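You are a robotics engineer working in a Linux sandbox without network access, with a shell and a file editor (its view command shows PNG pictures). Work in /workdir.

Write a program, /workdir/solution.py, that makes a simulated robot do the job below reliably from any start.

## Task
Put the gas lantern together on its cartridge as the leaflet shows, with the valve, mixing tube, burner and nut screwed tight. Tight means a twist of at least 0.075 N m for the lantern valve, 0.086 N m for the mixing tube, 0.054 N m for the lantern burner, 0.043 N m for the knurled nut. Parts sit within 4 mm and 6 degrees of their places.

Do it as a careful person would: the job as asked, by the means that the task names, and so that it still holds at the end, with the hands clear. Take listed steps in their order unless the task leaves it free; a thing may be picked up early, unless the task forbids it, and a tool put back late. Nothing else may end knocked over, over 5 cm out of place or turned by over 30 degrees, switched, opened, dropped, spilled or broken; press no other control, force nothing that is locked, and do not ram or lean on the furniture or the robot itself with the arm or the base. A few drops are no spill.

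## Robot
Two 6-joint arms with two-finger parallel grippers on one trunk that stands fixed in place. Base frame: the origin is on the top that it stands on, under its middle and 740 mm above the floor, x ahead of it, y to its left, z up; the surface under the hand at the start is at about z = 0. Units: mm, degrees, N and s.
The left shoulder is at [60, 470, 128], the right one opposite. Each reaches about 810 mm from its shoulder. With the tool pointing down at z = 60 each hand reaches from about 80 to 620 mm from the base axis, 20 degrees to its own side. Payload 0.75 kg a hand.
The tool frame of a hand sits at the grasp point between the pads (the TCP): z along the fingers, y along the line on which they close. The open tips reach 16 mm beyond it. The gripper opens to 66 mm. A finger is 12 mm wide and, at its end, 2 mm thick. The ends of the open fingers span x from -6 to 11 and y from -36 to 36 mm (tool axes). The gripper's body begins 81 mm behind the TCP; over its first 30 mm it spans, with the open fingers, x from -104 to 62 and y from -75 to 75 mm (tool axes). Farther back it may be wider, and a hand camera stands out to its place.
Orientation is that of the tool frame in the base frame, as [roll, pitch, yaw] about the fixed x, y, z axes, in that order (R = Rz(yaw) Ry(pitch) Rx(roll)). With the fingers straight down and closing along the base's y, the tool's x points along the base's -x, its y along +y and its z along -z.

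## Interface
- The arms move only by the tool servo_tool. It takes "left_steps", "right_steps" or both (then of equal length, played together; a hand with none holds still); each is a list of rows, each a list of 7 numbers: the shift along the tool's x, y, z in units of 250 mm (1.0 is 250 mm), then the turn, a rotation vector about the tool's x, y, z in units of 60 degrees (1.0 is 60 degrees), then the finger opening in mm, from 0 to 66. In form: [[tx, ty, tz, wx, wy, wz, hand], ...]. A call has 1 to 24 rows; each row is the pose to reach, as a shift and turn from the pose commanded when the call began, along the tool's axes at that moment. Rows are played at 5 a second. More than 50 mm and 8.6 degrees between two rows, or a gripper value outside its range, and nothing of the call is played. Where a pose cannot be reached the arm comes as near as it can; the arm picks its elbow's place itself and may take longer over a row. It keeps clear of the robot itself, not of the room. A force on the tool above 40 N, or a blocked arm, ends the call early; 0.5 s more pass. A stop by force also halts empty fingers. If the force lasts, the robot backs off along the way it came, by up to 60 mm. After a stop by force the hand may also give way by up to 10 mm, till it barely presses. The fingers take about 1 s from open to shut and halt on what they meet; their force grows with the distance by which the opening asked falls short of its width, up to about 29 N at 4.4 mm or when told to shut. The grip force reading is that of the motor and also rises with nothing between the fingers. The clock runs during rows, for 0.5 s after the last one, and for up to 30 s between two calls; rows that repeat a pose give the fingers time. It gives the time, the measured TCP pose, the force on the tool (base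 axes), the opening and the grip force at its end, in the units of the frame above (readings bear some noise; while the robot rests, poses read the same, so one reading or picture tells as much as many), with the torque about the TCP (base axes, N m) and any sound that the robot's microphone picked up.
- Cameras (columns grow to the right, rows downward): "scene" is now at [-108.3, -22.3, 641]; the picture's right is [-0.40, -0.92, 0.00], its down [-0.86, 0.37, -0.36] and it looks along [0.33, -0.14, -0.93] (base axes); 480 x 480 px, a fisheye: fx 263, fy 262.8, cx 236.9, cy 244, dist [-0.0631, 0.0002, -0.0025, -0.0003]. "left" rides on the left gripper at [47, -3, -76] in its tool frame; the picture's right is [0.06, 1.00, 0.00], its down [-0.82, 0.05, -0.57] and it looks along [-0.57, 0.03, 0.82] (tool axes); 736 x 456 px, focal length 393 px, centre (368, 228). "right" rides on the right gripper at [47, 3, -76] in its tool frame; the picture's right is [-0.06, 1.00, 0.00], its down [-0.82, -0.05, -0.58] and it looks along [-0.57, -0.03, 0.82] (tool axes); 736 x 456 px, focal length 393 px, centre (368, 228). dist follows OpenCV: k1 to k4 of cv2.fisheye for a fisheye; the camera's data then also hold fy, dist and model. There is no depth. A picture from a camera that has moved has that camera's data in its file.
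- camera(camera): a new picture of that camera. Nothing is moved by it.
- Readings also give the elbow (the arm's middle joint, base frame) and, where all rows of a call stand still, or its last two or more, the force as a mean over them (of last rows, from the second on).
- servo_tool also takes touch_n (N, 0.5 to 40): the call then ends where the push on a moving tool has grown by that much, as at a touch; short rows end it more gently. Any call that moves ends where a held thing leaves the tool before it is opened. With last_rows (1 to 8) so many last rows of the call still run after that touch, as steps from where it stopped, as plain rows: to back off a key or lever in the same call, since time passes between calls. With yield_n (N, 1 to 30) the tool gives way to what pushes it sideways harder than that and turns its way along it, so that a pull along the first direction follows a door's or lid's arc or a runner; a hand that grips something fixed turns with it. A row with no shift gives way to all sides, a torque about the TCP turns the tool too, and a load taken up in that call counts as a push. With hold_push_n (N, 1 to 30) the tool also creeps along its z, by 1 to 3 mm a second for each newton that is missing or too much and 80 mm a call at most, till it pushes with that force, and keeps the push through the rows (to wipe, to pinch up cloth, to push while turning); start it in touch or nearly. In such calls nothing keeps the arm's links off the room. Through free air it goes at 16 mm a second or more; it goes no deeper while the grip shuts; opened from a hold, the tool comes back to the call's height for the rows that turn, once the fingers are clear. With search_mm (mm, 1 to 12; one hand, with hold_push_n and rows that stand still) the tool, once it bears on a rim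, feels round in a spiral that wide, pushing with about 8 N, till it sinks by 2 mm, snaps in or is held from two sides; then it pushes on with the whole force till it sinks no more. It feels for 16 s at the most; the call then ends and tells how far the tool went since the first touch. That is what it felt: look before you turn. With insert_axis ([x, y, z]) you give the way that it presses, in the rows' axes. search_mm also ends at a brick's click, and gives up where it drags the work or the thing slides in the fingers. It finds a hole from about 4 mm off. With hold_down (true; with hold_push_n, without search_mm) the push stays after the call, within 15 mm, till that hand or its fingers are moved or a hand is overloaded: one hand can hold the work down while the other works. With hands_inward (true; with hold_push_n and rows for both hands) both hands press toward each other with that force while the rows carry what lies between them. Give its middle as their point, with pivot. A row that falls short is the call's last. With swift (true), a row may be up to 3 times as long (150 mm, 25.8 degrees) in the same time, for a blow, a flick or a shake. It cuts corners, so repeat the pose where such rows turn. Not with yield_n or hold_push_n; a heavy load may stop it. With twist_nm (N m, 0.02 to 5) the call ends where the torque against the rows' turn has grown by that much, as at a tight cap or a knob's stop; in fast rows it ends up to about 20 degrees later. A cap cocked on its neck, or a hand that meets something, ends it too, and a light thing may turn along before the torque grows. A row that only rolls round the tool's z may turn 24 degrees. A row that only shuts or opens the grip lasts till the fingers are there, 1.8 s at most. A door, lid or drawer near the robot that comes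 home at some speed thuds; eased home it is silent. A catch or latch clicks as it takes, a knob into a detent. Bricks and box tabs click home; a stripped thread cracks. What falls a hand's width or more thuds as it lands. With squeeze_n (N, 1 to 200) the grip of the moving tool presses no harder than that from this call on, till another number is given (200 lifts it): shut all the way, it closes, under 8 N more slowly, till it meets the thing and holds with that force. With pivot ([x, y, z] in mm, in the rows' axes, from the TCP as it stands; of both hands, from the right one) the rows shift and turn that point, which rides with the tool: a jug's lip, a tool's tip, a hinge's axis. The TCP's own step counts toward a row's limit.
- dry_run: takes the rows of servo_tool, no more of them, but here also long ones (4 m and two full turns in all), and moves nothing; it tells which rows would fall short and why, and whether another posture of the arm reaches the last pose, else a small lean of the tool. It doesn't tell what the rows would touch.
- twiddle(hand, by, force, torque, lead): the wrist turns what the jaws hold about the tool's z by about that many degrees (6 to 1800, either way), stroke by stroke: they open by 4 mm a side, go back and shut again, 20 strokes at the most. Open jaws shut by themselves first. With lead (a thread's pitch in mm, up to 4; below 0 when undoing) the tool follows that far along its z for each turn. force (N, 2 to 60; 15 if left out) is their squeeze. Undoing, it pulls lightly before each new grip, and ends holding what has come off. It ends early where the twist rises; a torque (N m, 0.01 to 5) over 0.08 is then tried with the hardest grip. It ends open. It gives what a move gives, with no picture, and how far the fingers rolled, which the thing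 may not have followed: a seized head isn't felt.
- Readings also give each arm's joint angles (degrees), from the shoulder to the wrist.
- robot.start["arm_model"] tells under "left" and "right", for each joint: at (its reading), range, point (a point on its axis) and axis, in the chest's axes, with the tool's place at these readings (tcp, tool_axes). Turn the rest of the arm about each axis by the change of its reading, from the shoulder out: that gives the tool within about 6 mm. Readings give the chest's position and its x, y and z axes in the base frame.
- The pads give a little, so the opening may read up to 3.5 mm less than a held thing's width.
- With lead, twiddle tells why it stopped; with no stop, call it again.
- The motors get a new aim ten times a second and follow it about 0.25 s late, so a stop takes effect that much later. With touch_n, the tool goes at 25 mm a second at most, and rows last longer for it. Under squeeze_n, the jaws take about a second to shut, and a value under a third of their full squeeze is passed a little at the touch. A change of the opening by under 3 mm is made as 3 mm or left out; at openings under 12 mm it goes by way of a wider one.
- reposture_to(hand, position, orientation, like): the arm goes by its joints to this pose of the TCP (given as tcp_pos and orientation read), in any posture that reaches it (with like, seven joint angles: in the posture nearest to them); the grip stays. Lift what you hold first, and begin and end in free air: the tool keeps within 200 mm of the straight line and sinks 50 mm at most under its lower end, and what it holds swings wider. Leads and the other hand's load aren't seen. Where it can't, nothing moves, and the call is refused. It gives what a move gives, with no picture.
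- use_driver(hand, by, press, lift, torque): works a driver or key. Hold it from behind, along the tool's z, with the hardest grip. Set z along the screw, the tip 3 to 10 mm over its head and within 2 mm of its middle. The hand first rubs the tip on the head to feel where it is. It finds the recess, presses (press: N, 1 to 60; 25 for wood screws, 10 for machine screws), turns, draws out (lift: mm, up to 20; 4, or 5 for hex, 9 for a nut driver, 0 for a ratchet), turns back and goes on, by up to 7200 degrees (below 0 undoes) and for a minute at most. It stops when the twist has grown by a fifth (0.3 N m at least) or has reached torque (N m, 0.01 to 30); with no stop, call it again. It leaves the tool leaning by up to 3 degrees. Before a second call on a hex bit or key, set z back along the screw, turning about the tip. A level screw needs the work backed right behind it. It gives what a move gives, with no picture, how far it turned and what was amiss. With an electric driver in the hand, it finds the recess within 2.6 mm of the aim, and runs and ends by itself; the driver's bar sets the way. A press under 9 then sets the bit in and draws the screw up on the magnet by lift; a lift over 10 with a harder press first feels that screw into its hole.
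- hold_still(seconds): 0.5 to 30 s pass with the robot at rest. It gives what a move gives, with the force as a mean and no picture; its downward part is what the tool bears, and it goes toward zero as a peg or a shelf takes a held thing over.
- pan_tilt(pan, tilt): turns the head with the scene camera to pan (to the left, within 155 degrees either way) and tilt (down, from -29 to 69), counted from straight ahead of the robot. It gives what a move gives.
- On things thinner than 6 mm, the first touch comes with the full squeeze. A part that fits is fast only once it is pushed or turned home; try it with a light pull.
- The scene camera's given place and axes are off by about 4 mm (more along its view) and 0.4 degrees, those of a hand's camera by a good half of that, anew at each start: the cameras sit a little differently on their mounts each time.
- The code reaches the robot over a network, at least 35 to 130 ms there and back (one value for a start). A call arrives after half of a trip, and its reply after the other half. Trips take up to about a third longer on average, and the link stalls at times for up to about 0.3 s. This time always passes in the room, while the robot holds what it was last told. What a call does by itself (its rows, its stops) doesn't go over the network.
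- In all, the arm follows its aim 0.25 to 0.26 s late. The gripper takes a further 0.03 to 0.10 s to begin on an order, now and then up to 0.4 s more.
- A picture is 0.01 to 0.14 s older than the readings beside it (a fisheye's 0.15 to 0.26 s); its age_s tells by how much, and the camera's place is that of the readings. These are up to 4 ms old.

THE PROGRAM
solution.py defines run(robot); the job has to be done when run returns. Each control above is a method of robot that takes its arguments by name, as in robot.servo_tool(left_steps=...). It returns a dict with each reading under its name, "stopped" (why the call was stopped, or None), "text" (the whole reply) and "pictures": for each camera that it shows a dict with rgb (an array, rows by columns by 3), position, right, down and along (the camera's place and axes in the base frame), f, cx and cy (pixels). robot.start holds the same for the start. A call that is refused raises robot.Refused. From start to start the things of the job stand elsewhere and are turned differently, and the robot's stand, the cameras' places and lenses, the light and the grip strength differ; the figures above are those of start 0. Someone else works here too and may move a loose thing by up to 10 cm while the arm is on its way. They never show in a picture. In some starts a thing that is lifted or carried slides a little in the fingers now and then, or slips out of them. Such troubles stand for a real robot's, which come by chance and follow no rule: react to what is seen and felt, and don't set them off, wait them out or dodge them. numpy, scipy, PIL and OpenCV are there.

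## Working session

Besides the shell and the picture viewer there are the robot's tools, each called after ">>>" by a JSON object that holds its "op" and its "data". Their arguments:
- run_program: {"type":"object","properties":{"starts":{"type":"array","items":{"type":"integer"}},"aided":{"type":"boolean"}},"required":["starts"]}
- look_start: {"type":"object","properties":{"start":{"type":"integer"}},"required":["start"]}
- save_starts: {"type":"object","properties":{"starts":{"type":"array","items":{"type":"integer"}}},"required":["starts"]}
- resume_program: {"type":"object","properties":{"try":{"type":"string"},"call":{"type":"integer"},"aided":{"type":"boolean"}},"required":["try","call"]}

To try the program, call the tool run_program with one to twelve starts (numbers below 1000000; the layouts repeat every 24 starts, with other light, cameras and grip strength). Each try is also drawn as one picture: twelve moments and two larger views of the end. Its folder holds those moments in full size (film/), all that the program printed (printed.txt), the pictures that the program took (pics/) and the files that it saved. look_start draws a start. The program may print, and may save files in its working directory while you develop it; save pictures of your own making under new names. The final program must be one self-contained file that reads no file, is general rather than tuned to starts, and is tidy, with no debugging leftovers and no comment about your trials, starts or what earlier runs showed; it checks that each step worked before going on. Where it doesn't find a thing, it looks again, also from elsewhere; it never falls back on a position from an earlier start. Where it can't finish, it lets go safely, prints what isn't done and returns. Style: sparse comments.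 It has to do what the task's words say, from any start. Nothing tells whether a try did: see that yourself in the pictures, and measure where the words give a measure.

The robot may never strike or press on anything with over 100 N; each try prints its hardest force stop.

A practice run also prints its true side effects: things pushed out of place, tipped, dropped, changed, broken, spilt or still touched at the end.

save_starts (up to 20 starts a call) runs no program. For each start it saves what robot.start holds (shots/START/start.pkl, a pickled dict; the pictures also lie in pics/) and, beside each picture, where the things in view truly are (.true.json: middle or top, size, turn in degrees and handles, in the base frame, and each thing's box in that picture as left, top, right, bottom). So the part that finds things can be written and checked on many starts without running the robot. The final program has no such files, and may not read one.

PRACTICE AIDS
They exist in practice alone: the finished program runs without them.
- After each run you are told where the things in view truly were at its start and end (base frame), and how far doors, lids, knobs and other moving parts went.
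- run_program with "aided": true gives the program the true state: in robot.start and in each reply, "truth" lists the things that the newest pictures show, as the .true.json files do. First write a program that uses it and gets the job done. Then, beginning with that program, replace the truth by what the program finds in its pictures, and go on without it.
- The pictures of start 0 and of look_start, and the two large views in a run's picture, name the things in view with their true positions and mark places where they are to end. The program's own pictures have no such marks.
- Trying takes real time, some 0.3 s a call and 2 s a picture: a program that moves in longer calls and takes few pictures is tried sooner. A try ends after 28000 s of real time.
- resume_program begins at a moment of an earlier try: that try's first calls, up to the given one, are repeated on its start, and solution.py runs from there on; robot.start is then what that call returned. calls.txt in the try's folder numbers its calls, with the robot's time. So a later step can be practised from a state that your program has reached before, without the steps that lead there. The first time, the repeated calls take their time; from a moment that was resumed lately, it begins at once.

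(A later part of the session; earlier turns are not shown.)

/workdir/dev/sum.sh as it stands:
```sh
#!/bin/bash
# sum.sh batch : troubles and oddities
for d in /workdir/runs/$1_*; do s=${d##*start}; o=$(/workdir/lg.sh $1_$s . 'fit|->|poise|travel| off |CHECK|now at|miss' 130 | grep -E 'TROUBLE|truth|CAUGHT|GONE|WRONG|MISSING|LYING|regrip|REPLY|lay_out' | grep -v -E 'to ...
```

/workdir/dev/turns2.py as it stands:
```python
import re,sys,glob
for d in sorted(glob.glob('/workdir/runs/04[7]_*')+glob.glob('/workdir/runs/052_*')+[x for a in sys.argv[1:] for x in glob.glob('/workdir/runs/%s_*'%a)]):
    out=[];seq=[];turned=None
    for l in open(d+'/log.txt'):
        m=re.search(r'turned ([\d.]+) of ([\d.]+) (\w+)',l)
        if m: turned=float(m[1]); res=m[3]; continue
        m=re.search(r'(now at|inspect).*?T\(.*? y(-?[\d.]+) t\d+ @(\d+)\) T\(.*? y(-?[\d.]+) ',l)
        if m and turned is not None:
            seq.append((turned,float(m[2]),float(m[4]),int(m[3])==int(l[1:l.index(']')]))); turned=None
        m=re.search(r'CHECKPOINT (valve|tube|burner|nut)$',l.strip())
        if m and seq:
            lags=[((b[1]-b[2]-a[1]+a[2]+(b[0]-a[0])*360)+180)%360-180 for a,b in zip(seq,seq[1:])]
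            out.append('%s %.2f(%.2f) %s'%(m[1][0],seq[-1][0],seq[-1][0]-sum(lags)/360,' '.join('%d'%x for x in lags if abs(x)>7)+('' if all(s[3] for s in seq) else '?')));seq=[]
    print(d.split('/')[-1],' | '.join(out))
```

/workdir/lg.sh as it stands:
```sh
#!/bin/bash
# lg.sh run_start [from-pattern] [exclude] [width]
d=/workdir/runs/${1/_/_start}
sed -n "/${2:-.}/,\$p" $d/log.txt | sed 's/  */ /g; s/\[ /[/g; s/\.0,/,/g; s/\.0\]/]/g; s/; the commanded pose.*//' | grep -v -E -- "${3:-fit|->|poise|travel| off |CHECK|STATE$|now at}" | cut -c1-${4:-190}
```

>>> {"op": "run_program", "data": {"starts": [74,65,61,82,75,76,77,78,79,80,81,83], "aided": true}}

```text
start 74: the program ran to its end; ended at 1674 s after 812 calls; force stops 0; side effects: none; picture: runs/058_start74/film.png
truly, at the start (base frame, mm): globe seat middle [12.0, 214.0, 8.0], turned -75.0 degrees; mesh mantle middle [102.0, 313.0, 15.0], turned -57.0 degrees; wire guard middle [241.0, -128.0, 36.0], turned -112.0 degrees; glass globe middle [251.0, -295.0, 50.0], turned -66.0 degrees; heat shield middle [129.0, -80.0, 7.0], turned -103.0 degrees; lantern hood middle [87.0, -234.0, 13.0], turned -61.0 degrees; lantern valve middle [-13.0, 113.0, 22.0], turned -70.0 degrees; mixing tube middle [265.0, 229.0, 28.0], turned -63.0 degrees; lantern burner middle [237.0, 337.0, 47.0], turned -77.0 degrees; knurled nut middle [22.0, -134.0, 10.0], turned -103.0 degrees; lantern leaflet middle [462.0, -256.0, 133.0], turned -102.0 degrees; gas cartridge middle [178.0, 50.0, 48.0], turned -90.0 degrees; jet holder middle [190.0, 199.0, 6.0], turned -101.0 degrees
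truly, at the end (base frame, mm): globe seat middle [172.0, 49.0, 124.0], turned -56.0 degrees; wire guard middle [172.0, 48.0, 155.0], turned -112.0 degrees; glass globe middle [172.0, 50.0, 169.0], turned -30.0 degrees; lantern hood middle [172.0, 48.0, 237.0], turned -83.0 degrees; mixing tube middle [172.0, 49.0, 147.0], turned -141.0 degrees; knurled nut middle [172.0, 49.0, 259.0], turned -140.0 degrees; lantern leaflet middle [462.0, -256.0, 133.0], turned -102.0 degrees; jet holder middle [190.0, 199.0, 6.0], turned -101.0 degrees
The lantern is put together.

start 65: the program ran to its end; ended at 1705 s after 819 calls; force stops 0; side effects: none; picture: runs/058_start65/film.png
truly, at the start (base frame, mm): globe seat middle [49.0, 281.0, 8.0], turned -78.0 degrees; mesh mantle middle [291.0, 252.0, 15.0], turned -70.0 degrees; wire guard middle [231.0, -159.0, 36.0], turned -91.0 degrees; glass globe middle [303.0, -271.0, 50.0], turned -100.0 degrees; heat shield middle [71.0, -179.0, 7.0], turned -86.0 degrees; lantern hood middle [133.0, -304.0, 13.0], turned -79.0 degrees; lantern valve middle [24.0, 95.0, 22.0], turned -97.0 degrees; mixing tube middle [282.0, 70.0, 28.0], turned -126.0 degrees; lantern burner middle [218.0, 270.0, 47.0], turned -81.0 degrees; knurled nut middle [71.0, -94.0, 10.0], turned -117.0 degrees; lantern leaflet middle [490.0, -314.0, 133.0], turned -87.0 degrees; gas cartridge middle [178.0, 0.0, 48.0], turned -90.0 degrees; jet holder middle [152.0, 134.0, 6.0], turned -90.0 degrees
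truly, at the end (base frame, mm): globe seat middle [163.0, 2.0, 124.0], turned -76.0 degrees; mesh mantle middle [163.0, 3.0, 199.0], turned -99.0 degrees; wire guard middle [164.0, 2.0, 155.0], turned -73.0 degrees; glass globe middle [163.0, 3.0, 169.0], turned -63.0 degrees; heat shield middle [163.0, 2.0, 226.0], turned -97.0 degrees; lantern hood middle [162.0, 3.0, 237.0], turned 21.0 degrees; mixing tube middle [162.0, 2.0, 147.0], turned 126.0 degrees; lantern burner middle [162.0, 2.0, 212.0], turned -117.0 degrees; knurled nut middle [162.0, 2.0, 259.0], turned -133.0 degrees; lantern leaflet middle [490.0, -314.0, 133.0], turned -87.0 degrees; jet holder middle [152.0, 134.0, 6.0], turned -90.0 degrees
The lantern is put together.

start 61: the program ran to its end; ended at 1740 s after 823 calls; force stops 0; side effects: none; picture: runs/058_start61/film.png
truly, at the start (base frame, mm): globe seat middle [82.0, 278.0, 8.0], turned -113.0 degrees; mesh mantle middle [202.0, 260.0, 15.0], turned -98.0 degrees; wire guard middle [277.0, -134.0, 36.0], turned -80.0 degrees; glass globe middle [286.0, -294.0, 50.0], turned -103.0 degrees; heat shield middle [137.0, -148.0, 7.0], turned -112.0 degrees; lantern hood middle [102.0, -282.0, 13.0], turned -87.0 degrees; lantern valve middle [56.0, 144.0, 22.0], turned -94.0 degrees; mixing tube middle [293.0, 97.0, 28.0], turned -65.0 degrees; lantern burner middle [334.0, 169.0, 47.0], turned -58.0 degrees; knurled nut middle [42.0, -105.0, 10.0], turned -115.0 degrees; lantern leaflet middle [480.0, -242.0, 133.0], turned -82.0 degrees; jet holder middle [230.0, 160.0, 6.0], turned -106.0 degrees; gas cartridge middle [178.0, 0.0, 48.0], turned -90.0 degrees
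truly, at the end (base frame, mm): globe seat middle [173.0, -1.0, 124.0], turned -115.0 degrees; wire guard middle [174.0, -2.0, 155.0], turned -78.0 degrees; glass globe middle [173.0, -3.0, 169.0], turned -70.0 degrees; lantern hood middle [174.0, -1.0, 237.0], turned -145.0 degrees; knurled nut middle [173.0, -1.0, 259.0], turned -109.0 degrees; lantern leaflet middle [480.0, -242.0, 133.0], turned -82.0 degrees; jet holder middle [229.0, 160.0, 6.0], turned -106.0 degrees
The lantern is put together.

start 82: the program ran to its end; ended at 1628 s after 785 calls; force stops 0; side effects: none; picture: runs/058_start82/film.png
truly, at the start (base frame, mm): globe seat middle [290.0, -355.0, 8.0], turned 128.0 degrees; mesh mantle middle [191.0, -416.0, 15.0], turned 66.0 degrees; wire guard middle [63.0, 116.0, 36.0], turned 81.0 degrees; glass globe middle [-5.0, 229.0, 50.0], turned 97.0 degrees; heat shield middle [217.0, 22.0, 7.0], turned 86.0 degrees; lantern hood middle [225.0, 190.0, 13.0], turned 122.0 degrees; lantern valve middle [232.0, -250.0, 22.0], turned 66.0 degrees; mixing tube middle [21.0, -286.0, 28.0], turned 104.0 degrees; lantern burner middle [-33.0, -268.0, 47.0], turned 114.0 degrees; knurled nut middle [322.0, -10.0, 10.0], turned 52.0 degrees
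truly, at the end (base frame, mm): globe seat middle [126.0, -99.0, 124.0], turned 168.0 degrees; wire guard middle [126.0, -100.0, 155.0], turned 120.0 degrees; glass globe middle [126.0, -99.0, 169.0], turned 58.0 degrees; lantern hood middle [128.0, -99.0, 237.0], turned 75.0 degrees; lantern burner middle [127.0, -99.0, 212.0], turned 123.0 degrees; knurled nut middle [127.0, -99.0, 259.0], turned 56.0 degrees; jet holder middle [27.0, -228.0, 6.0], turned 78.0 degrees; gas cartridge middle [118.0, -99.0, 48.0], turned 89.0 degrees
The lantern is put together.

start 75: the program ran to its end; ended at 1716 s after 815 calls; force stops 0; side effects: none; picture: runs/058_start75/film.png
truly, at the start (base frame, mm): globe seat middle [43.0, 201.0, 8.0], turned -80.0 degrees; mesh mantle middle [269.0, 276.0, 15.0], turned -106.0 degrees; wire guard middle [345.0, -49.0, 36.0], turned -95.0 degrees; glass globe middle [268.0, -275.0, 50.0], turned -97.0 degrees; heat shield middle [118.0, -129.0, 7.0], turned -81.0 degrees; lantern hood middle [126.0, -314.0, 13.0], turned -120.0 degrees; lantern valve middle [54.0, 93.0, 22.0], turned -69.0 degrees; mixing tube middle [326.0, 98.0, 28.0], turned -62.0 degrees; lantern burner middle [368.0, 217.0, 47.0], turned -88.0 degrees; knurled nut middle [22.0, -94.0, 10.0], turned -126.0 degrees; lantern leaflet middle [442.0, -330.0, 133.0], turned -90.0 degrees; gas cartridge middle [178.0, 0.0, 48.0], turned -90.0 degrees; jet holder middle [140.0, 128.0, 6.0], turned -124.0 degrees
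truly, at the end (base frame, mm): globe seat middle [172.0, 1.0, 124.0], turned -100.0 degrees; wire guard middle [173.0, 0.0, 155.0], turned -112.0 degrees; glass globe middle [173.0, 1.0, 169.0], turned -63.0 degrees; lantern hood middle [172.0, 1.0, 237.0], turned 146.0 degrees; mixing tube middle [172.0, 1.0, 147.0], turned -118.0 degrees; knurled nut middle [172.0, 1.0, 259.0], turned -167.0 degrees; lantern leaflet middle [442.0, -330.0, 133.0], turned -90.0 degrees; jet holder middle [140.0, 128.0, 6.0], turned -124.0 degrees
The lantern is put together.

start 76: the program ran to its end; ended at 1919 s after 945 calls; force stops 0; side effects: none; picture: runs/058_start76/film.png
truly, at the start (base frame, mm): gas jet middle [262.0, 135.0, 15.0], turned -119.0 degrees; globe seat middle [64.0, 293.0, 8.0], turned -101.0 degrees; mesh mantle middle [145.0, 159.0, 15.0], turned -74.0 degrees; wire guard middle [242.0, -176.0, 36.0], turned -63.0 degrees; glass globe middle [197.0, -341.0, 50.0], turned -98.0 degrees; heat shield middle [138.0, -139.0, 7.0], turned -88.0 degrees; lantern hood middle [100.0, -290.0, 13.0], turned -90.0 degrees; lantern valve middle [-10.0, 95.0, 22.0], turned -58.0 degrees; mixing tube middle [340.0, 75.0, 28.0], turned -73.0 degrees; lantern burner middle [324.0, 173.0, 47.0], turned -69.0 degrees; knurled nut middle [60.0, -120.0, 10.0], turned -115.0 degrees; gas cartridge middle [178.0, 0.0, 48.0], turned -90.0 degrees; jet holder middle [262.0, 135.0, 6.0], turned -119.0 degrees; lantern leaflet middle [463.0, -200.0, 133.0], turned -96.0 degrees
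truly, at the end (base frame, mm): globe seat middle [166.0, -2.0, 124.0], turned -90.0 degrees; wire guard middle [167.0, -3.0, 155.0], turned -53.0 degrees; glass globe middle [166.0, -1.0, 169.0], turned -137.0 degrees; lantern hood middle [165.0, -1.0, 237.0], turned -164.0 degrees; knurled nut middle [166.0, -1.0, 259.0], turned -149.0 degrees; lantern leaflet middle [463.0, -200.0, 133.0], turned -96.0 degrees; jet holder middle [262.0, 136.0, 6.0], turned -119.0 degrees
burner: it does not go on
burner: out of reach
The lantern is put together.

start 77: the program ran to its end; ended at 1694 s after 839 calls; force stops 0; side effects: none; picture: runs/058_start77/film.png
truly, at the start (base frame, mm): globe seat middle [83.0, 300.0, 8.0], turned -119.0 degrees; mesh mantle middle [266.0, 235.0, 15.0], turned -106.0 degrees; wire guard middle [339.0, -54.0, 36.0], turned -78.0 degrees; glass globe middle [292.0, -322.0, 50.0], turned -91.0 degrees; heat shield middle [198.0, -135.0, 7.0], turned -58.0 degrees; lantern hood middle [63.0, -281.0, 13.0], turned -106.0 degrees; lantern valve middle [75.0, 143.0, 22.0], turned -70.0 degrees; mixing tube middle [350.0, 43.0, 28.0], turned -98.0 degrees; lantern burner middle [380.0, 151.0, 47.0], turned -103.0 degrees; knurled nut middle [48.0, -114.0, 10.0], turned -75.0 degrees; gas cartridge middle [178.0, 0.0, 48.0], turned -90.0 degrees; lantern leaflet middle [500.0, -277.0, 133.0], turned -91.0 degrees; jet holder middle [164.0, 181.0, 6.0], turned -117.0 degrees
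truly, at the end (base frame, mm): globe seat middle [173.0, 5.0, 124.0], turned -120.0 degrees; wire guard middle [174.0, 4.0, 155.0], turned -104.0 degrees; glass globe middle [173.0, 5.0, 169.0], turned -59.0 degrees; lantern hood middle [173.0, 4.0, 237.0], turned 158.0 degrees; knurled nut middle [173.0, 4.0, 259.0], turned -101.0 degrees; lantern leaflet middle [500.0, -277.0, 133.0], turned -91.0 degrees; jet holder middle [164.0, 181.0, 6.0], turned -117.0 degrees
seat: stopped in row 5 (left hand): the held thing left the tool; the commanded pose is now the measured one
globe: it is not where it was
The lantern is put together.

start 78: the program ran to its end; ended at 1511 s after 757 calls; force stops 0; side effects: none; picture: runs/058_start78/film.png
truly, at the start (base frame, mm): globe seat middle [62.0, 292.0, 8.0], turned -96.0 degrees; mesh mantle middle [42.0, 174.0, 15.0], turned -84.0 degrees; wire guard middle [332.0, -91.0, 36.0], turned -115.0 degrees; glass globe middle [286.0, -293.0, 50.0], turned -65.0 degrees; heat shield middle [155.0, -189.0, 7.0], turned -82.0 degrees; lantern hood middle [-6.0, -268.0, 13.0], turned -89.0 degrees; lantern valve middle [51.0, 110.0, 22.0], turned -123.0 degrees; mixing tube middle [259.0, 138.0, 28.0], turned -103.0 degrees; lantern burner middle [330.0, 170.0, 47.0], turned -88.0 degrees; knurled nut middle [17.0, -101.0, 10.0], turned -70.0 degrees; gas cartridge middle [178.0, 0.0, 48.0], turned -90.0 degrees; jet holder middle [169.0, 131.0, 6.0], turned -98.0 degrees; lantern leaflet middle [504.0, -330.0, 133.0], turned -92.0 degrees
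truly, at the end (base frame, mm): globe seat middle [169.0, 0.0, 124.0], turned -89.0 degrees; mesh mantle middle [170.0, 0.0, 199.0], turned -70.0 degrees; wire guard middle [170.0, -1.0, 155.0], turned -141.0 degrees; glass globe middle [170.0, 0.0, 169.0], turned -30.0 degrees; lantern hood middle [170.0, 0.0, 237.0], turned -124.0 degrees; mixing tube middle [170.0, 0.0, 147.0], turned -144.0 degrees; lantern burner middle [170.0, 0.0, 212.0], turned -128.0 degrees; knurled nut middle [170.0, 0.0, 259.0], turned -68.0 degrees; lantern leaflet middle [504.0, -330.0, 133.0], turned -92.0 degrees; jet holder middle [169.0, 132.0, 6.0], turned -98.0 degrees
The lantern is put together.

start 79: the program ran to its end; ended at 1724 s after 848 calls; force stops 0; side effects: none; picture: runs/058_start79/film.png
truly, at the start (base frame, mm): globe seat middle [58.0, 208.0, 8.0], turned -83.0 degrees; mesh mantle middle [247.0, 329.0, 15.0], turned -110.0 degrees; wire guard middle [231.0, -132.0, 36.0], turned -89.0 degrees; glass globe middle [229.0, -270.0, 50.0], turned -100.0 degrees; heat shield middle [97.0, -104.0, 7.0], turned -84.0 degrees; lantern hood middle [23.0, -223.0, 13.0], turned -101.0 degrees; lantern valve middle [-10.0, 100.0, 22.0], turned -97.0 degrees; mixing tube middle [227.0, 185.0, 28.0], turned -79.0 degrees; lantern burner middle [379.0, 211.0, 47.0], turned -108.0 degrees; knurled nut middle [30.0, -130.0, 10.0], turned -104.0 degrees; gas cartridge middle [178.0, 50.0, 48.0], turned -90.0 degrees; lantern leaflet middle [424.0, -235.0, 133.0], turned -90.0 degrees; jet holder middle [158.0, 261.0, 6.0], turned -90.0 degrees
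truly, at the end (base frame, mm): globe seat middle [173.0, 52.0, 124.0], turned -70.0 degrees; wire guard middle [173.0, 51.0, 155.0], turned -82.0 degrees; glass globe middle [173.0, 51.0, 169.0], turned -73.0 degrees; lantern hood middle [173.0, 52.0, 237.0], turned -121.0 degrees; knurled nut middle [173.0, 52.0, 259.0], turned -141.0 degrees; jet holder middle [156.0, 260.0, 6.0], turned -90.0 degrees; lantern leaflet middle [424.0, -235.0, 133.0], turned -90.0 degrees
The lantern is put together.

start 80: the program ran to its end; ended at 1704 s after 849 calls; force stops 0; side effects: none; picture: runs/058_start80/film.png
truly, at the start (base frame, mm): globe seat middle [38.0, 202.0, 8.0], turned -107.0 degrees; mesh mantle middle [64.0, 327.0, 15.0], turned -78.0 degrees; wire guard middle [265.0, -151.0, 36.0], turned -96.0 degrees; glass globe middle [266.0, -261.0, 50.0], turned -98.0 degrees; heat shield middle [150.0, -124.0, 7.0], turned -68.0 degrees; lantern hood middle [137.0, -272.0, 13.0], turned -54.0 degrees; lantern valve middle [9.0, 113.0, 22.0], turned -92.0 degrees; mixing tube middle [256.0, 216.0, 28.0], turned -123.0 degrees; lantern burner middle [284.0, 329.0, 47.0], turned -109.0 degrees; knurled nut middle [26.0, -160.0, 10.0], turned -88.0 degrees; lantern leaflet middle [454.0, -241.0, 133.0], turned -100.0 degrees; gas cartridge middle [178.0, 50.0, 48.0], turned -90.0 degrees; jet holder middle [165.0, 219.0, 6.0], turned -116.0 degrees
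truly, at the end (base frame, mm): globe seat middle [171.0, 59.0, 124.0], turned 23.0 degrees; wire guard middle [171.0, 60.0, 155.0], turned -95.0 degrees; glass globe middle [170.0, 59.0, 169.0], turned -69.0 degrees; lantern hood middle [172.0, 58.0, 237.0], turned -4.0 degrees; mixing tube middle [171.0, 59.0, 147.0], turned 117.0 degrees; knurled nut middle [171.0, 59.0, 259.0], turned -77.0 degrees; lantern leaflet middle [454.0, -241.0, 133.0], turned -100.0 degrees; jet holder middle [165.0, 220.0, 6.0], turned -116.0 degrees
tube: it is not where it was
The lantern is put together.

start 81: the program ran to its end; ended at 1644 s after 822 calls; force stops 0; side effects: none; picture: runs/058_start81/film.png
truly, at the start (base frame, mm): globe seat middle [12.0, 289.0, 8.0], turned -102.0 degrees; mesh mantle middle [175.0, 280.0, 15.0], turned -113.0 degrees; wire guard middle [287.0, -207.0, 36.0], turned -75.0 degrees; glass globe middle [209.0, -350.0, 50.0], turned -111.0 degrees; heat shield middle [132.0, -132.0, 7.0], turned -63.0 degrees; lantern hood middle [66.0, -299.0, 13.0], turned -118.0 degrees; lantern valve middle [17.0, 85.0, 22.0], turned -62.0 degrees; mixing tube middle [249.0, 139.0, 28.0], turned -107.0 degrees; lantern burner middle [301.0, 293.0, 47.0], turned -76.0 degrees; knurled nut middle [24.0, -129.0, 10.0], turned -78.0 degrees; lantern leaflet middle [457.0, -283.0, 133.0], turned -89.0 degrees; gas cartridge middle [178.0, 0.0, 48.0], turned -90.0 degrees; jet holder middle [195.0, 213.0, 6.0], turned -113.0 degrees
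truly, at the end (base frame, mm): globe seat middle [173.0, 1.0, 124.0], turned 76.0 degrees; wire guard middle [173.0, 2.0, 155.0], turned -90.0 degrees; glass globe middle [172.0, 1.0, 169.0], turned -1.0 degrees; lantern hood middle [172.0, 1.0, 237.0], turned -28.0 degrees; mixing tube middle [172.0, 1.0, 147.0], turned -142.0 degrees; knurled nut middle [172.0, 1.0, 259.0], turned -109.0 degrees; lantern leaflet middle [457.0, -283.0, 133.0], turned -89.0 degrees; jet holder middle [195.0, 213.0, 6.0], turned -113.0 degrees
The lantern is put together.

start 83: the program ran to its end; ended at 1618 s after 810 calls; force stops 0; side effects: none; picture: runs/058_start83/film.png
truly, at the start (base frame, mm): globe seat middle [92.0, 274.0, 8.0], turned -81.0 degrees; mesh mantle middle [180.0, 257.0, 15.0], turned -84.0 degrees; wire guard middle [253.0, -174.0, 36.0], turned -113.0 degrees; glass globe middle [233.0, -283.0, 50.0], turned -125.0 degrees; heat shield middle [142.0, -128.0, 7.0], turned -78.0 degrees; lantern hood middle [51.0, -299.0, 13.0], turned -107.0 degrees; lantern valve middle [40.0, 183.0, 22.0], turned -74.0 degrees; mixing tube middle [365.0, 68.0, 28.0], turned -62.0 degrees; lantern burner middle [201.0, 329.0, 47.0], turned -75.0 degrees; knurled nut middle [14.0, -129.0, 10.0], turned -113.0 degrees; lantern leaflet middle [457.0, -321.0, 133.0], turned -96.0 degrees; gas cartridge middle [178.0, 0.0, 48.0], turned -90.0 degrees; jet holder middle [201.0, 193.0, 6.0], turned -111.0 degrees
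truly, at the end (base frame, mm): globe seat middle [174.0, -5.0, 124.0], turned -28.0 degrees; wire guard middle [174.0, -6.0, 155.0], turned -108.0 degrees; glass globe middle [173.0, -5.0, 169.0], turned -96.0 degrees; lantern hood middle [174.0, -5.0, 237.0], turned 129.0 degrees; mixing tube middle [174.0, -6.0, 147.0], turned -128.0 degrees; knurled nut middle [174.0, -6.0, 259.0], turned -158.0 degrees; lantern leaflet middle [457.0, -321.0, 133.0], turned -96.0 degrees; jet holder middle [203.0, 195.0, 6.0], turned -110.0 degrees
The lantern is put together.
```

```bash
cd /workdir && python3 dev/turns2.py 058 | grep 058; dev/sum.sh 058; for d in runs/058_*; do echo -n "${d##*start}: "; grep -h "turned \|CHECKPOINT \(valve\|tube\|burner\|nut\)$" $d/log.txt | awk '/turned/{ if($6!="free") printf "%s:%s ",$3,substr($6,1,1); else printf ". "} /CHECKP/{printf "| "} END{print ""}'; done
```

```text
058_start61 v 3.03(2.99) 11 | t 3.06(3.04) 7 | b 3.02(3.01)  | n 6.07(6.01) 13
058_start65 v 3.01(2.97) 9 | t 3.04(3.05)  | b 3.03(3.01)  | n 6.06(6.01) 12
058_start74 v 3.03(2.98) 13 | t 3.04(3.04)  | b 3.01(3.01)  | n 6.07(6.05) 
058_start75 v 2.99(2.98)  | t 3.26(3.03) 76 | b 3.01(3.00)  | n 6.07(6.06) 
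058_start76 v 3.03(3.04)  | t 3.03(3.02)  | b 3.05(3.04)  | n 6.11(6.06) 7
058_start77 v 3.02(2.97) 16 | t 3.06(3.02) 9 | b 3.04(3.03)  | n 6.07(6.07) 
058_start78 v 2.98(2.99)  | t 3.04(3.02)  | b 3.01(3.01)  | n 6.08(6.06) 
058_start79 v 3.00(2.99)  | t 3.04(3.03)  | b 3.01(3.00)  | n 6.07(6.06) 
058_start80 v 3.01(2.98) 9 | t 3.53(3.09) 8 139 | b 3.01(3.00)  | n 6.07(6.04) 
058_start81 v 3.11(2.99) 9 18 14 | t 3.28(3.05) 76 -7 8 | b 3.02(2.99) 10 | n 6.09(6.04) 8
058_start82 v 3.02(2.98) 8 | t 3.05(3.03)  | b 3.03(3.00)  | n 6.04(6.03) 
058_start83 v 2.99(2.97) 7 | t 3.09(3.08)  | b 3.01(3.01)  | n 6.08(6.06) 
== 61 gates 17
== 65 gates 19
== 74 gates 18
== 75 gates 16
[772] regrip -4.555838428209881
== 76 gates 30
[441] TROUBLE burner it does not go on  mount lower w [22.9, 29.9]
[442] truth T([170, 0] z[176, 271] y-154.0 t1 @442) 
[463] REPLY servo_tool ['right hand out of reach, approached as far as the arm can: row 1 (row 1: joint 5 at its end (1 is at the 
[463] TROUBLE burner out of reach  mount screw straddle glide follow send w [39.8, 39.8]
[464] truth T([167, 1] z[168, 262] y-153.0 t0 @464) 
== 77 gates 15
[59] STATE globe MISSING T([292, -322] z[0, 100] y-91.0 t0 @59)
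[232] truth T([91, 301] z[0, 15] y-122.0 t0 @232) 
[571] TROUBLE globe it is not where it was  mount take straddle confirm w [16.1, 66]
[572] truth T([347, -239] z[0, 100] y-91.0 t0 @572) 
[723] regrip -4.60677135664497
[728] regrip -4.6332855101484824
== 78 gates 15
== 79 gates 21
== 80 gates 15
[218] TROUBLE tube it is not where it was  mount take straddle confirm w [42.2, 66.1]
[219] truth T([232, 295] z[0, 55] y-121.0 t0 @219) 
== 81 gates 16
[698] regrip -5.958606729965595
== 82 gates 17
== 83 gates 15
61: . . . 3.02:t 3.03:s | . . . 3.04:t 3.06:t | . . . 2.99:t 3.02:t | . . . . . . . 6.05:t 6.07:t | 
65: . . . 2.99:t 3.01:t | . . . 3.02:t 3.04:t | . . . 3.02:t 3.03:t | . . . . . . . 6.04:t 6.06:t | 
74: . . . 2.99:t 3.03:t | . . . 3.03:t 3.04:t | . . . 2.99:t 3.01:t | . . . . . . . 6.06:t 6.07:t | 
75: . . . 2.98:t 2.99:t | . . . 3.02:t 3.25:t 3.26:t | . . . 2.99:t 3.01:t | . . . . . . . 6.06:t 6.07:t | 
76: . . . 3.02:t 3.03:t | . . . 3.02:t 3.03:t | . . . 3.04:t 3.05:t | . . . . . . . 6.08:t 6.11:t | 
77: . . . 2.98:t 3.02:t | . . . 3.03:t 3.06:t | . . . 3.03:t 3.04:t | . . . . . . . 6.06:t 6.07:t | 
78: . . . 2.97:t 2.98:t | . . . 3.03:t 3.04:t | . . . 3.00:t 3.01:t | . . . . . . . 6.07:t 6.08:t | 
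79: . . . 2.99:t 3.00:t | . . . 3.03:t 3.04:t | . . . 2.99:t 3.01:t | . . . . . . . 6.06:t 6.07:t | 
80: . . . 2.98:t 3.01:t | . . . . 3.10:t 3.51:t 3.53:t | . . . 2.99:t 3.01:t | . . . . . . . 6.06:t 6.07:t | 
81: . . . 3.07:t 3.11:t | . . . . 3.26:t 3.28:t | . . . 2.99:t 3.02:t | . . . . . . . 6.07:t 6.09:t | 
82: . . . 2.99:t 3.02:t | . . . 3.03:t 3.05:t | . . . 3.01:t 3.03:t | . . . . . . . 6.03:t 6.04:t | 
83: . . . 2.97:t 2.99:t | . . . 3.07:t 3.09:t | . . . 2.99:t 3.01:t | . . . . . . . 6.06:t 6.08:t | 
```

```bash
cd /workdir && for s in 75 80 81; do echo == $s; sed -n '/CHECKPOINT tube_held/,/CHECKPOINT tube$/p' runs/058_start$s/log.txt | grep "twists\|turned \|now at\|inspect\|closed\|REPLY\|stroke" | sed 's/  */ /g; s/\.0,/,/g; s/\.0\]/]/g; s/: the torque grew.*//' | tail -22 | cut -c1-170; done
```

```text
== 75
[278] closed [-0.31 -0.8 -1.91] width 26.3
[281] stroke lag -0.22 foot [ -0.38 -0.22 120.34] lag1 0.3 q6 -149.8 Mz 0.06 w 26.3
[283] turned 2.18 of 3.2 free
[285] now at [ -0.07 -0.06 120.34] T([168, 1] z[120, 175] y-152.0 t0 @285) T([176, 1] z[0, 95] y-91.0 t0 @285)
[289] closed [ 0.11 0.98 -1.07] width 27.0
[294] REPLY servo_tool stopped in row 11 (left hand)
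[296] REPLY servo_tool stopped in row 4 (left hand)
[303] twists True [137.19 159.38 138.76] lag -1.30 foot [ 0.24 0.44 119.2 ] lag1 1.7 q6 -135.8 Mz 0.15 w 27.0
[305] turned 3.02 of 3.2 tight
[307] now at [ -0.12 -0. 119.77] T([168, 1] z[119, 174] y-26.0 t0 @307) T([177, -1] z[0, 95] y-99.0 t0 @307)
[318] closed [0.02 0.56 2.53] width 27.0
[320] REPLY servo_tool stopped in row 21 (left hand)
[322] REPLY servo_tool stopped in row 4 (left hand)
[329] twists True [120.73 169.23 153.3 ] lag -1.12 foot [ -1.26 0.46 119.53] lag1 1.7 q6 85.0 Mz 0.23 w 27.0
[331] turned 3.25 of 3.2 tight
[333] now at [ -0.09 -0.08 119.79] T([169, 0] z[119, 174] y-107.0 t0 @333) T([177, -1] z[0, 95] y-98.0 t0 @333)
[340] closed [0.05 0.73 2.38] width 26.3
[342] REPLY servo_tool stopped in row 3 (left hand)
[344] REPLY servo_tool stopped in row 4 (left hand)
[351] twists True [ 46.99 186.38 156.31] lag -1.68 foot [ -0.11 -0.39 119.59] lag1 1.6 q6 163.4 Mz 0.15 w 26.3
[353] turned 3.26 of 3.2 tight
[355] inspect [-0.13 -0.09 0.95] [0.12 0.13] T([169, 0] z[119, 174] y-108.0 t0 @355) T([177, -1] z[0, 95] y-97.0 t0 @355)
== 80
[314] turned 3.06 of 3.2 free
[316] now at [ -0. 0.03 119.76] T([169, 52] z[119, 174] y161.0 t0 @316) T([177, 51] z[0, 95] y-94.0 t0 @316)
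[321] closed [-0.66 -1.61 2.44] width 27.0
[323] REPLY servo_tool stopped in row 3 (right hand)
[325] REPLY servo_tool stopped in row 10 (right hand)
[332] twists True [ 79.7 139.72 139.79] lag 0.89 foot [ 0.67 0.47 118.64] lag1 1.8 q6 -153.5 Mz 0.13 w 26.2
[334] turned 3.10 of 3.2 tight
[336] now at [ 0.01 0.04 119.87] T([168, 52] z[119, 174] y155.0 t0 @336) T([177, 52] z[0, 95] y-94.0 t0 @336)
[346] closed [ 0.36 1.17 -0.02] width 27.0
[348] REPLY servo_tool stopped in row 2 (right hand)
[357] twists False [ 7.96 7.03 68.85] lag 0.51 foot [ 0.2 0.37 119.62] lag1 1.7 q6 -150.8 Mz 0.02 w 26.6
[361] REPLY servo_tool stopped in row 13 (right hand)
[363] REPLY servo_tool stopped in row 3 (right hand)
[370] twists True [ 68.53 147.6 137.82] lag 1.59 foot [ -0.49 2.59 117.55] lag1 1.9 q6 -19.5 Mz 0.17 w 25.5
[372] turned 3.51 of 3.2 tight
[374] now at [ 0.88 -0.34 119.67] T([168, 59] z[119, 174] y125.0 t0 @374) T([176, 56] z[0, 95] y-116.0 t0 @374)
[385] closed [-0.06 -0.06 0.39] width 27.0
[387] REPLY servo_tool stopped in row 2 (right hand)
[389] REPLY servo_tool stopped in row 3 (right hand)
[396] twists True [ 99.14 139.45 59.31] lag 0.55 foot [ 1.25 -0.87 118.55] lag1 1.8 q6 -162.4 Mz 0.1 w 27.0
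[398] turned 3.53 of 3.2 tight
[400] inspect [ 0.66 -0.31 0.42] [ 0.24 -0.17] T([168, 58] z[119, 174] y123.0 t0 @400) T([176, 55] z[0, 95] y-115.0 t0 @400)
== 81
[290] stroke lag -0.60 foot [ -0.05 -0.66 119.22] lag1 0.2 q6 -149.4 Mz 0.06 w 26.4
[292] turned 2.18 of 3.2 free
[294] now at [ -0.19 -0.27 120.15] T([170, 0] z[120, 175] y175.0 t0 @294) T([179, 0] z[0, 95] y-87.0 t0 @294)
[298] closed [ 0.04 0.46 -2.83] width 27.2
[303] REPLY servo_tool stopped in row 12 (left hand)
[305] REPLY servo_tool stopped in row 4 (left hand)
[312] twists True [-30.94 18.89 -0.77] lag -0.83 foot [ -0.01 0.59 117.7 ] lag1 1.7 q6 -139.4 Mz 0.0 w 27.0
[315] stroke lag -1.04 foot [ -0.1 -1.6 117.73] lag1 0.4 q6 -149.4 Mz 0.01 w 26.8
[317] turned 3.07 of 3.2 free
[319] now at [ -0.22 -0.43 119.47] T([171, -2] z[119, 174] y-70.0 t0 @319) T([179, -2] z[0, 95] y-88.0 t0 @319)
[326] closed [-0.03 0.93 2.22] width 26.8
[328] REPLY servo_tool stopped in row 18 (left hand)
[330] REPLY servo_tool stopped in row 4 (left hand)
[337] twists True [160.47 189.76 209.99] lag -1.32 foot [ -0.15 0.25 118.75] lag1 1.7 q6 96.8 Mz 0.24 w 26.4
[339] turned 3.26 of 3.2 tight
[341] now at [ -0.15 -0.41 119.44] T([171, -1] z[119, 174] y-145.0 t0 @341) T([179, -1] z[0, 95] y-87.0 t0 @341)
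[363] closed [-0.09 0.34 4.09] width 27.0
[365] REPLY servo_tool stopped in row 3 (left hand)
[367] REPLY servo_tool stopped in row 5 (left hand)
[374] twists True [152.25 79.36 129.97] lag -1.20 foot [ -0.08 -0.49 118.29] lag1 1.7 q6 161.4 Mz 0.14 w 26.4
[376] turned 3.28 of 3.2 tight
[378] inspect [-0.17 -0.37 -0.34] [0.13 0.23] T([171, -1] z[119, 174] y-142.0 t0 @378) T([179, 0] z[0, 95] y-85.0 t0 @378)
```

```bash
cd /workdir && awk '$1>=285 && $1<=320' runs/058_start75/poses.txt | cut -c1-140; sed -n '/^def build\|^SHAPES/,/^}/p' src/a_geom.py src/b_vision.py | head -50; grep -n "tube\|seat" src/a_geom.py src/b_vision.py | head
```

```text
286 l play<send<poise [173.0, 4.9, 150.8] [-179.4, 0.9, -88.7] F [1.8, -2.9, 0.7] w 42.1
287 l play<send<sink [172.7, 4.9, 146.7] [-179.6, 1.4, -88.7] F [0.3, 1.5, 0.9] w 42.1
288 l play<send<ease [172.4, 6.2, 146.7] [-179.7, 1.8, -88.7] F [0.0, -1.3, 0.6] w 42.1
289 l play<send<grip [173.1, 5.7, 146.5] [-179.6, 1.5, -88.7] F [2.0, -5.2, 3.9] w 27.0
290 l play<send<sink [173.1, 5.6, 146.6] [-179.6, 1.5, -88.7] F [-0.2, 2.8, 10.1] w 27.0
291 l play<roll<stroke [173.6, 4.7, 146.3] [178.6, 0.5, -175.6] F [-1.8, 5.6, 8.4] w 27.0
292 l play<roll<stroke [173.0, 4.3, 145.8] [179.6, -1.5, 96.8] F [0.0, -1.1, 12.5] w 27.0
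293 l play<roll<stroke [172.4, 4.6, 145.5] [-178.3, -0.4, 9.2] F [-0.5, 1.2, 11.7] w 27.0
294 l play<roll<stroke [172.5, 5.0, 145.3] [-178.3, 0.7, -28.9] F [0.0, 0.3, 0.2] w 27.0
295 l play<send<sink [172.5, 4.9, 145.3] [-178.3, 0.7, -28.8] F [-0.4, 2.0, 13.2] w 27.0
296 l play<roll<stroke [172.6, 4.9, 145.3] [-178.2, 0.9, -30.1] F [-1.7, 4.0, 0.2] w 27.0
297 l play<send<sink [172.3, 5.4, 145.4] [-178.1, 1.0, -29.8] F [-1.5, 3.8, 12.0] w 27.0
298 l play<roll<stroke [172.3, 5.4, 145.4] [-178.1, 1.1, -30.0] F [-1.0, 3.1, 13.2] w 27.0
299 l twist<stroke<screw [172.3, 5.4, 145.4] [-178.1, 1.1, -30.1] F [-1.0, 3.0, 12.4] w 27.0
300 l play<roll<stroke [172.4, 5.4, 145.4] [-178.1, 1.1, -31.1] F [-0.5, 2.6, 13.0] w 27.0
301 l twist<stroke<screw [172.4, 5.4, 145.4] [-178.1, 1.1, -31.2] F [-1.8, 3.1, 13.1] w 27.0
302 l play<roll<stroke [172.4, 5.4, 145.4] [-178.2, 1.1, -32.4] F [-1.2, 3.7, 10.2] w 27.0
303 l twist<stroke<screw [172.4, 5.4, 145.4] [-178.2, 1.1, -32.4] F [-1.6, 4.2, 10.6] w 27.0
304 l play<send<ease [172.6, 5.9, 147.9] [-178.3, 1.0, -31.8] F [1.5, -6.3, -6.0] w 27.0
305 l play<send<grip [172.5, 5.4, 154.3] [-178.9, 0.3, -31.8] F [0.9, -2.0, -1.9] w 41.8
306 l play<roll<screw [172.7, 5.2, 156.5] [-179.6, 0.9, -88.8] F [1.0, -4.9, 0.0] w 41.8
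308 l play<send<poise [173.4, 2.6, 155.4] [-179.3, 0.0, -88.3] F [1.8, -8.5, 1.7] w 41.8
309 l play<send<poise [173.7, 4.5, 152.5] [-179.3, 0.4, -88.5] F [0.5, -2.2, -1.4] w 41.8
310 l play<send<sink [173.7, 4.4, 152.3] [-179.3, 0.4, -88.5] F [0.4, -0.5, 0.6] w 41.8
311 l play<send<ease [174.0, 4.6, 152.3] [-179.2, 0.4, -88.5] F [0.7, -4.1, -0.6] w 41.8
312 l play<send<poise [173.3, 6.1, 153.4] [-179.3, 0.8, -88.8] F [1.2, -1.4, -2.4] w 41.8
313 l play<send<poise [173.4, 4.6, 154.4] [-179.6, 0.3, -88.8] F [-0.5, 0.9, -3.5] w 41.8
314 l play<send<poise [173.6, 4.1, 154.5] [-179.2, 0.1, -88.8] F [0.4, 0.6, -1.6] w 41.8
315 l play<send<poise [173.1, 5.2, 154.5] [-179.4, 0.4, -89.2] F [-0.4, -1.3, -0.7] w 41.8
316 l play<send<sink [173.2, 5.1, 149.4] [-179.5, 0.9, -89.2] F [-0.7, 2.5, 0.4] w 41.8
317 l play<send<ease [173.2, 5.6, 149.5] [-179.6, 1.1, -89.2] F [1.5, -4.3, 0.1] w 41.8
318 l play<send<grip [173.6, 5.2, 149.5] [-179.5, 0.9, -89.1] F [1.4, -0.8, -0.5] w 27.0
319 l play<send<sink [173.6, 5.2, 149.5] [-179.6, 0.9, -89.1] F [0.8, -0.8, 12.2] w 27.0
320 l play<roll<stroke [173.0, 5.2, 149.3] [179.0, 0.5, -166.7] F [-0.7, 0.1, -0.4] w 27.0
SHAPES = {
    'cartridge': Lathe([(0, 0), (56.8, 0), (56.8, 2.1), (57.1, 2.1), (57.1, 11.7), (54.2, 11.7), (54.2, 55.8),
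                        (49.3, 67), (36.2, 76.5), (17, 81.3), (17, 85.7), (4.8, 85.7), (4.8, 91.6), (3.9, 94.7),
                        (0, 94.7)], marks=[(11.85, 85.7, 0, 1)], crease=40),
    'valve': Lathe([(0, 0), (15.2, 0), (16, 1), (16, 28.6), (15.1, 30), (7.8, 30), (7.8, 42.7), (7.5, 43.7),
                    (4.1, 43.7), (4.1, 20), (0, 20)], crease=30),
    'holder': Prisms((4, 45, [(31.2, 0), (31.2, 11.7)]), (6, 0, [(6.5, 11.7), (6.5, 22.4), (4.2, 24.9)])),
    'jet': Joined(Prisms((6, 0, [(6.44, 9.15), (6.44, 18.6), (4.08, 20.45)])),
                  Lathe([(0, 0), (3.93, 0), (3.93, 9.05), (0, 9.05)])),
    'seat': Lathe([(8.45, 0), (41.9, 0), (41.9, 14.45), (39.9, 14.45), (39.9, 2.1), (33, 2.1), (33, 8.5),
                   (31.4, 8.5), (31.4, 2.1), (8.45, 2.1)]),
    'tube': Lathe([(0, 0), (13.75, 0), (13.75, 23.2), (12.05, 27.7), (6.95, 29.9), (6.95, 45.9), (4.7, 45.9),
                   (4.7, 52.9), (3.9, 54.7), (0, 54.7)], crease=28),
    'burner': Lathe([(0, 0), (11.9, 0), (11.9, 16.8), (11, 18.5), (3, 18.5), (3, 92.6), (1.95, 94), (0, 94)],
                    marks=[(3, 84.4, 1, 0)], crease=35),
    'mantle': Lathe([(3.5, 0), (11, 0), (14, 5), (14, 23.8), (9.9, 30), (3.5, 30)], crease=28),
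    'guard': Lathe(wire(36.2, 1.7), wire(36.2, 38), wire(36.2, 70.2)),
    'globe': Lathe([(27.5, 0), (29.9, 0), (29.9, 99.8), (27.5, 99.8)], clear=True),
    'shield': Lathe([(3.35, 0), (32.5, 0), (32.5, 2), (11.1, 3.5), (11.1, 12.8), (9.9, 13.5), (3.35, 13.5)]),
    'hood': Lathe([(3.45, 0), (47.1, 0), (47.1, 1.4), (18, 12.7), (18, 22.7), (16, 24.8), (3.45, 24.8)]),
    'nut': Lathe([(0, 0), (12.9, 0), (12.9, 13.1), (10.3, 17), (5.5, 19.6), (0, 20)],
                 marks=[(12.9, 13.1, 1, .5)], crease=60),
}
src/a_geom.py:231:    'seat': Lathe([(8.45, 0), (41.9, 0), (41.9, 14.45), (39.9, 14.45), (39.9, 2.1), (33, 2.1), (33, 8.5),
src/a_geom.py:233:    'tube': Lathe([(0, 0), (13.75, 0), (13.75, 23.2), (12.05, 27.7), (6.95, 29.9), (6.95, 45.9), (4.7, 45.9),
src/b_vision.py:160:    'cartridge': (-.1, 1, .02), 'valve': (-.64, .44, .1), 'holder': (-.21, .67, .07), 'seat': (-.8, -.13, .3),
src/b_vision.py:161:    'tube': (-.47, 1.09, .3), 'burner': (-.08, .03, 0), 'mantle': (.12, .07, 0), 'guard': (-.03, .01, 0),
```

```bash
cd /workdir && cat > solution.py <<'E'
def run(robot):
    def look(tag):
        r=robot.camera(camera='left'); r2=robot.camera(camera='scene')
        T={t['name']:t for t in r['truth']+r2['truth']}
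        print(tag,r['left_tcp_pos'],r['left_orientation'],r['left_gripper_width'],r['left_wrist_torque'][2],[(n[-4:],T[n]['centre'],T[n]['yaw'],T[n]['tilt']) for n in ('mixing tube','globe seat','lantern valve','gas cartridge') if n in T])
    look('start')
    robot.servo_tool(left_steps=[[0,0,0,0,0,0,42]]*5)
    look('open')
    robot.hold_still(seconds=5)
    look('wait')
E
```

```text
(no output)
```

>>> {"op": "resume_program", "data": {"try": "058_start75", "call": 303, "aided": true}}

```text
start 75: the program crashed; ended at 659 s after 2 calls; force stops 0; side effects: lan tube is still touched; picture: runs/059_start75/film.png
truly, at the start (base frame, mm): globe seat middle [43.0, 201.0, 8.0], turned -80.0 degrees; mesh mantle middle [269.0, 276.0, 15.0], turned -106.0 degrees; wire guard middle [345.0, -49.0, 36.0], turned -95.0 degrees; glass globe middle [268.0, -275.0, 50.0], turned -97.0 degrees; heat shield middle [118.0, -129.0, 7.0], turned -81.0 degrees; lantern hood middle [126.0, -314.0, 13.0], turned -120.0 degrees; lantern valve middle [54.0, 93.0, 22.0], turned -69.0 degrees; mixing tube middle [326.0, 98.0, 28.0], turned -62.0 degrees; lantern burner middle [368.0, 217.0, 47.0], turned -88.0 degrees; knurled nut middle [22.0, -94.0, 10.0], turned -126.0 degrees; lantern leaflet middle [442.0, -330.0, 133.0], turned -90.0 degrees; gas cartridge middle [178.0, 0.0, 48.0], turned -90.0 degrees; jet holder middle [140.0, 128.0, 6.0], turned -124.0 degrees
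truly, at the end (base frame, mm): globe seat middle [168.0, 1.0, 124.0], turned -69.0 degrees; mesh mantle middle [269.0, 276.0, 15.0], turned -106.0 degrees; wire guard middle [345.0, -49.0, 36.0], turned -95.0 degrees; glass globe middle [268.0, -275.0, 50.0], turned -97.0 degrees; heat shield middle [118.0, -129.0, 7.0], turned -81.0 degrees; lantern hood middle [126.0, -314.0, 13.0], turned -120.0 degrees; mixing tube middle [168.0, 1.0, 147.0], turned -96.0 degrees; lantern burner middle [368.0, 217.0, 47.0], turned -88.0 degrees; knurled nut middle [22.0, -94.0, 10.0], turned -126.0 degrees; gas cartridge middle [176.0, 1.0, 48.0], turned -91.0 degrees; jet holder middle [140.0, 128.0, 6.0], turned -124.0 degrees; lantern leaflet middle [442.0, -330.0, 133.0], turned -90.0 degrees
Traceback (most recent call last):
  File "solution.py", line 6, in run
    look('start')
    ~~~~^^^^^^^^^
  File "solution.py", line 5, in look
    print(tag,r['left_tcp_pos'],r['left_orientation'],r['left_gripper_width'],r['left_wrist_torque'][2],[(n[-4:],T[n]['centre'],T[n]['yaw'],T[n]['tilt']) for n in ('mixing tube','globe seat','lantern valve','gas cartridge') if n in T])
              ~^^^^^^^^^^^^^^^^
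KeyError: 'left_tcp_pos'
```

```bash
cd /workdir && cat > solution.py <<'E'
def run(robot):
    def look(tag,r):
        T={t['name']:t for c in ('left','scene') for t in robot.camera(camera=c)['truth']}
        print(tag,r['left_tcp_pos'],r['left_orientation'],r['left_gripper_width'],r['left_wrist_torque'][2],r['left_ft_force'],[(n[-4:],T[n]['centre'],T[n]['yaw'],T[n]['tilt']) for n in ('mixing tube','globe seat','lantern valve','gas cartridge') if n in T])
    look('start',robot.start)
    look('wait',robot.hold_still(seconds=1))
    look('open',robot.servo_tool(left_steps=[[0,0,0,0,0,0,42]]*5))
    look('wait',robot.hold_still(seconds=5))
E
```

```text
(no output)
```

>>> {"op": "resume_program", "data": {"try": "058_start75", "call": 304, "aided": true}}

```text
start 75: the program ran to its end; ended at 670 s after 11 calls; force stops 0; side effects: none; picture: runs/060_start75/film.png
truly, at the start (base frame, mm): globe seat middle [43.0, 201.0, 8.0], turned -80.0 degrees; mesh mantle middle [269.0, 276.0, 15.0], turned -106.0 degrees; wire guard middle [345.0, -49.0, 36.0], turned -95.0 degrees; glass globe middle [268.0, -275.0, 50.0], turned -97.0 degrees; heat shield middle [118.0, -129.0, 7.0], turned -81.0 degrees; lantern hood middle [126.0, -314.0, 13.0], turned -120.0 degrees; lantern valve middle [54.0, 93.0, 22.0], turned -69.0 degrees; mixing tube middle [326.0, 98.0, 28.0], turned -62.0 degrees; lantern burner middle [368.0, 217.0, 47.0], turned -88.0 degrees; knurled nut middle [22.0, -94.0, 10.0], turned -126.0 degrees; lantern leaflet middle [442.0, -330.0, 133.0], turned -90.0 degrees; gas cartridge middle [178.0, 0.0, 48.0], turned -90.0 degrees; jet holder middle [140.0, 128.0, 6.0], turned -124.0 degrees
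truly, at the end (base frame, mm): globe seat middle [168.0, 1.0, 124.0], turned -103.0 degrees; mesh mantle middle [269.0, 276.0, 15.0], turned -106.0 degrees; wire guard middle [345.0, -49.0, 36.0], turned -95.0 degrees; glass globe middle [268.0, -275.0, 50.0], turned -97.0 degrees; heat shield middle [118.0, -129.0, 7.0], turned -81.0 degrees; lantern hood middle [126.0, -314.0, 13.0], turned -120.0 degrees; mixing tube middle [168.0, 1.0, 147.0], turned -26.0 degrees; knurled nut middle [22.0, -94.0, 10.0], turned -126.0 degrees; gas cartridge middle [177.0, -1.0, 48.0], turned -99.0 degrees; jet holder middle [140.0, 128.0, 6.0], turned -124.0 degrees; lantern leaflet middle [442.0, -330.0, 133.0], turned -90.0 degrees
start [172.5, 5.9, 147.9] [-178.3, 1.0, -31.8] 27.0 0.02 [1.5, -7.0, -6.9] [('tube', [168.0, 1.0, 149.0], -26.0, 0), ('seat', [168.0, 1.0, 126.0], -103.0, 0), ('idge', [177.0, 0.0, 50.0], -99.0, 0)]
wait [172.5, 5.5, 148.3] [-178.4, 0.8, -31.8] 27.0 -0.04 [0.7, -3.9, -7.4] [('tube', [168.0, 1.0, 149.0], -26.0, 0), ('seat', [168.0, 1.0, 126.0], -103.0, 0), ('idge', [177.0, 0.0, 50.0], -99.0, 0)]
open [172.4, 5.7, 154.7] [-178.9, 0.3, -31.8] 41.8 0.0 [1.0, -1.8, -2.5] [('tube', [168.0, 1.0, 147.0], -26.0, 0), ('seat', [168.0, 1.0, 124.0], -103.0, 0), ('idge', [177.0, -1.0, 48.0], -99.0, 0)]
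wait [172.6, 5.5, 156.8] [-179.1, 0.1, -31.8] 41.8 -0.01 [0.8, -3.1, -1.0] [('tube', [168.0, 1.0, 147.0], -26.0, 0), ('seat', [168.0, 1.0, 124.0], -103.0, 0), ('idge', [177.0, -1.0, 48.0], -99.0, 0)]
```

```bash
cd /workdir && ls runs/056_start74 | head -20; grep "inspect" runs/056_start74/log.txt | sed 's/  */ /g; s/\.0,/,/g; s/\.0\]/]/g' | cut -c1-160; ls runs/056_start74/film | head -30; ls runs/056_start74/pics | tail -5
```

```text
calls.txt
cp_burner.pkl
cp_burner_held.pkl
cp_globe.pkl
cp_globe_held.pkl
cp_guard.pkl
cp_guard_held.pkl
cp_hood.pkl
cp_hood_held.pkl
cp_jet.pkl
cp_jet_held.pkl
cp_mantle.pkl
cp_mantle_held.pkl
cp_nut.pkl
cp_nut_held.pkl
cp_seat.pkl
cp_seat_held.pkl
cp_shield.pkl
cp_shield_held.pkl
cp_tube.pkl
[125] inspect [ 0.04 0.21 -0.21] [-0.04 0.22] T([180, 51] z[86, 130] y97.0 t0 @125) T([179, 50] z[0, 95] y-90.0 t0 @125)
[159] inspect [-0.27 -0.08 0.32] [-0.26 -0.02] T([170, 50] z[120, 141] y-166.0 t0 @159) T([179, 50] z[0, 95] y-90.0 t0 @159)
[193] inspect [-0.01 -0.17 -0.05] [ 0.15 -0.08] T([170, 50] z[116, 131] y-56.0 t0 @193) T([179, 50] z[0, 95] y-90.0 t0 @193)
[309] inspect [ 0.11 -0.4 0.87] [ 0.2 -0.12] T([173, 51] z[119, 174] y-121.0 t0 @309) T([182, 49] z[0, 95] y-102.0 t0 @309)
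[387] inspect [ 0.06 0.03 -0.12] [-0.03 0.04] T([173, 52] z[165, 259] y-130.0 t0 @387) T([182, 50] z[0, 95] y-101.0 t0 @387)
[421] inspect [-0.05 0.09 -0.29] [ 0.02 -0.19] T([173, 53] z[184, 214] y180.0 t0 @421) T([182, 50] z[0, 95] y-101.0 t0 @421)
[462] inspect [ 0.27 -0.75 0.48] [-0.02 -0.04] T([173, 52] z[119, 191] y-112.0 t0 @462) T([182, 50] z[0, 95] y-101.0 t0 @462)
[503] inspect [-2. -2.13 1.68] [0.65 0.35] T([173, 52] z[119, 219] y-26.0 t0 @503) T([182, 50] z[0, 95] y-101.0 t0 @503)
[544] inspect [ 0.44 -0.18 0.85] [-0.03 0.05] T([174, 52] z[219, 233] y-120.0 t0 @544) T([182, 50] z[0, 95] y-101.0 t0 @544)
[576] inspect [-0.07 -0.04 0.09] [-0.18 -0.22] T([173, 51] z[224, 249] y-87.0 t0 @576) T([182, 50] z[0, 95] y-101.0 t0 @576)
[716] inspect [-0.38 0.28 1.35] [-0.39 0.32] T([174, 52] z[249, 269] y-141.0 t0 @716) T([182, 50] z[0, 95] y-102.0 t0 @716)
00_0s.png
01_59s.png
02_113s.png
03_162s.png
04_258s.png
05_401s.png
06_618s.png
07_806s.png
08_994s.png
09_1088s.png
10_1343s.png
11_1530s.png
754_left.png
777_left.json
777_left.png
779_scene.json
779_scene.png
```

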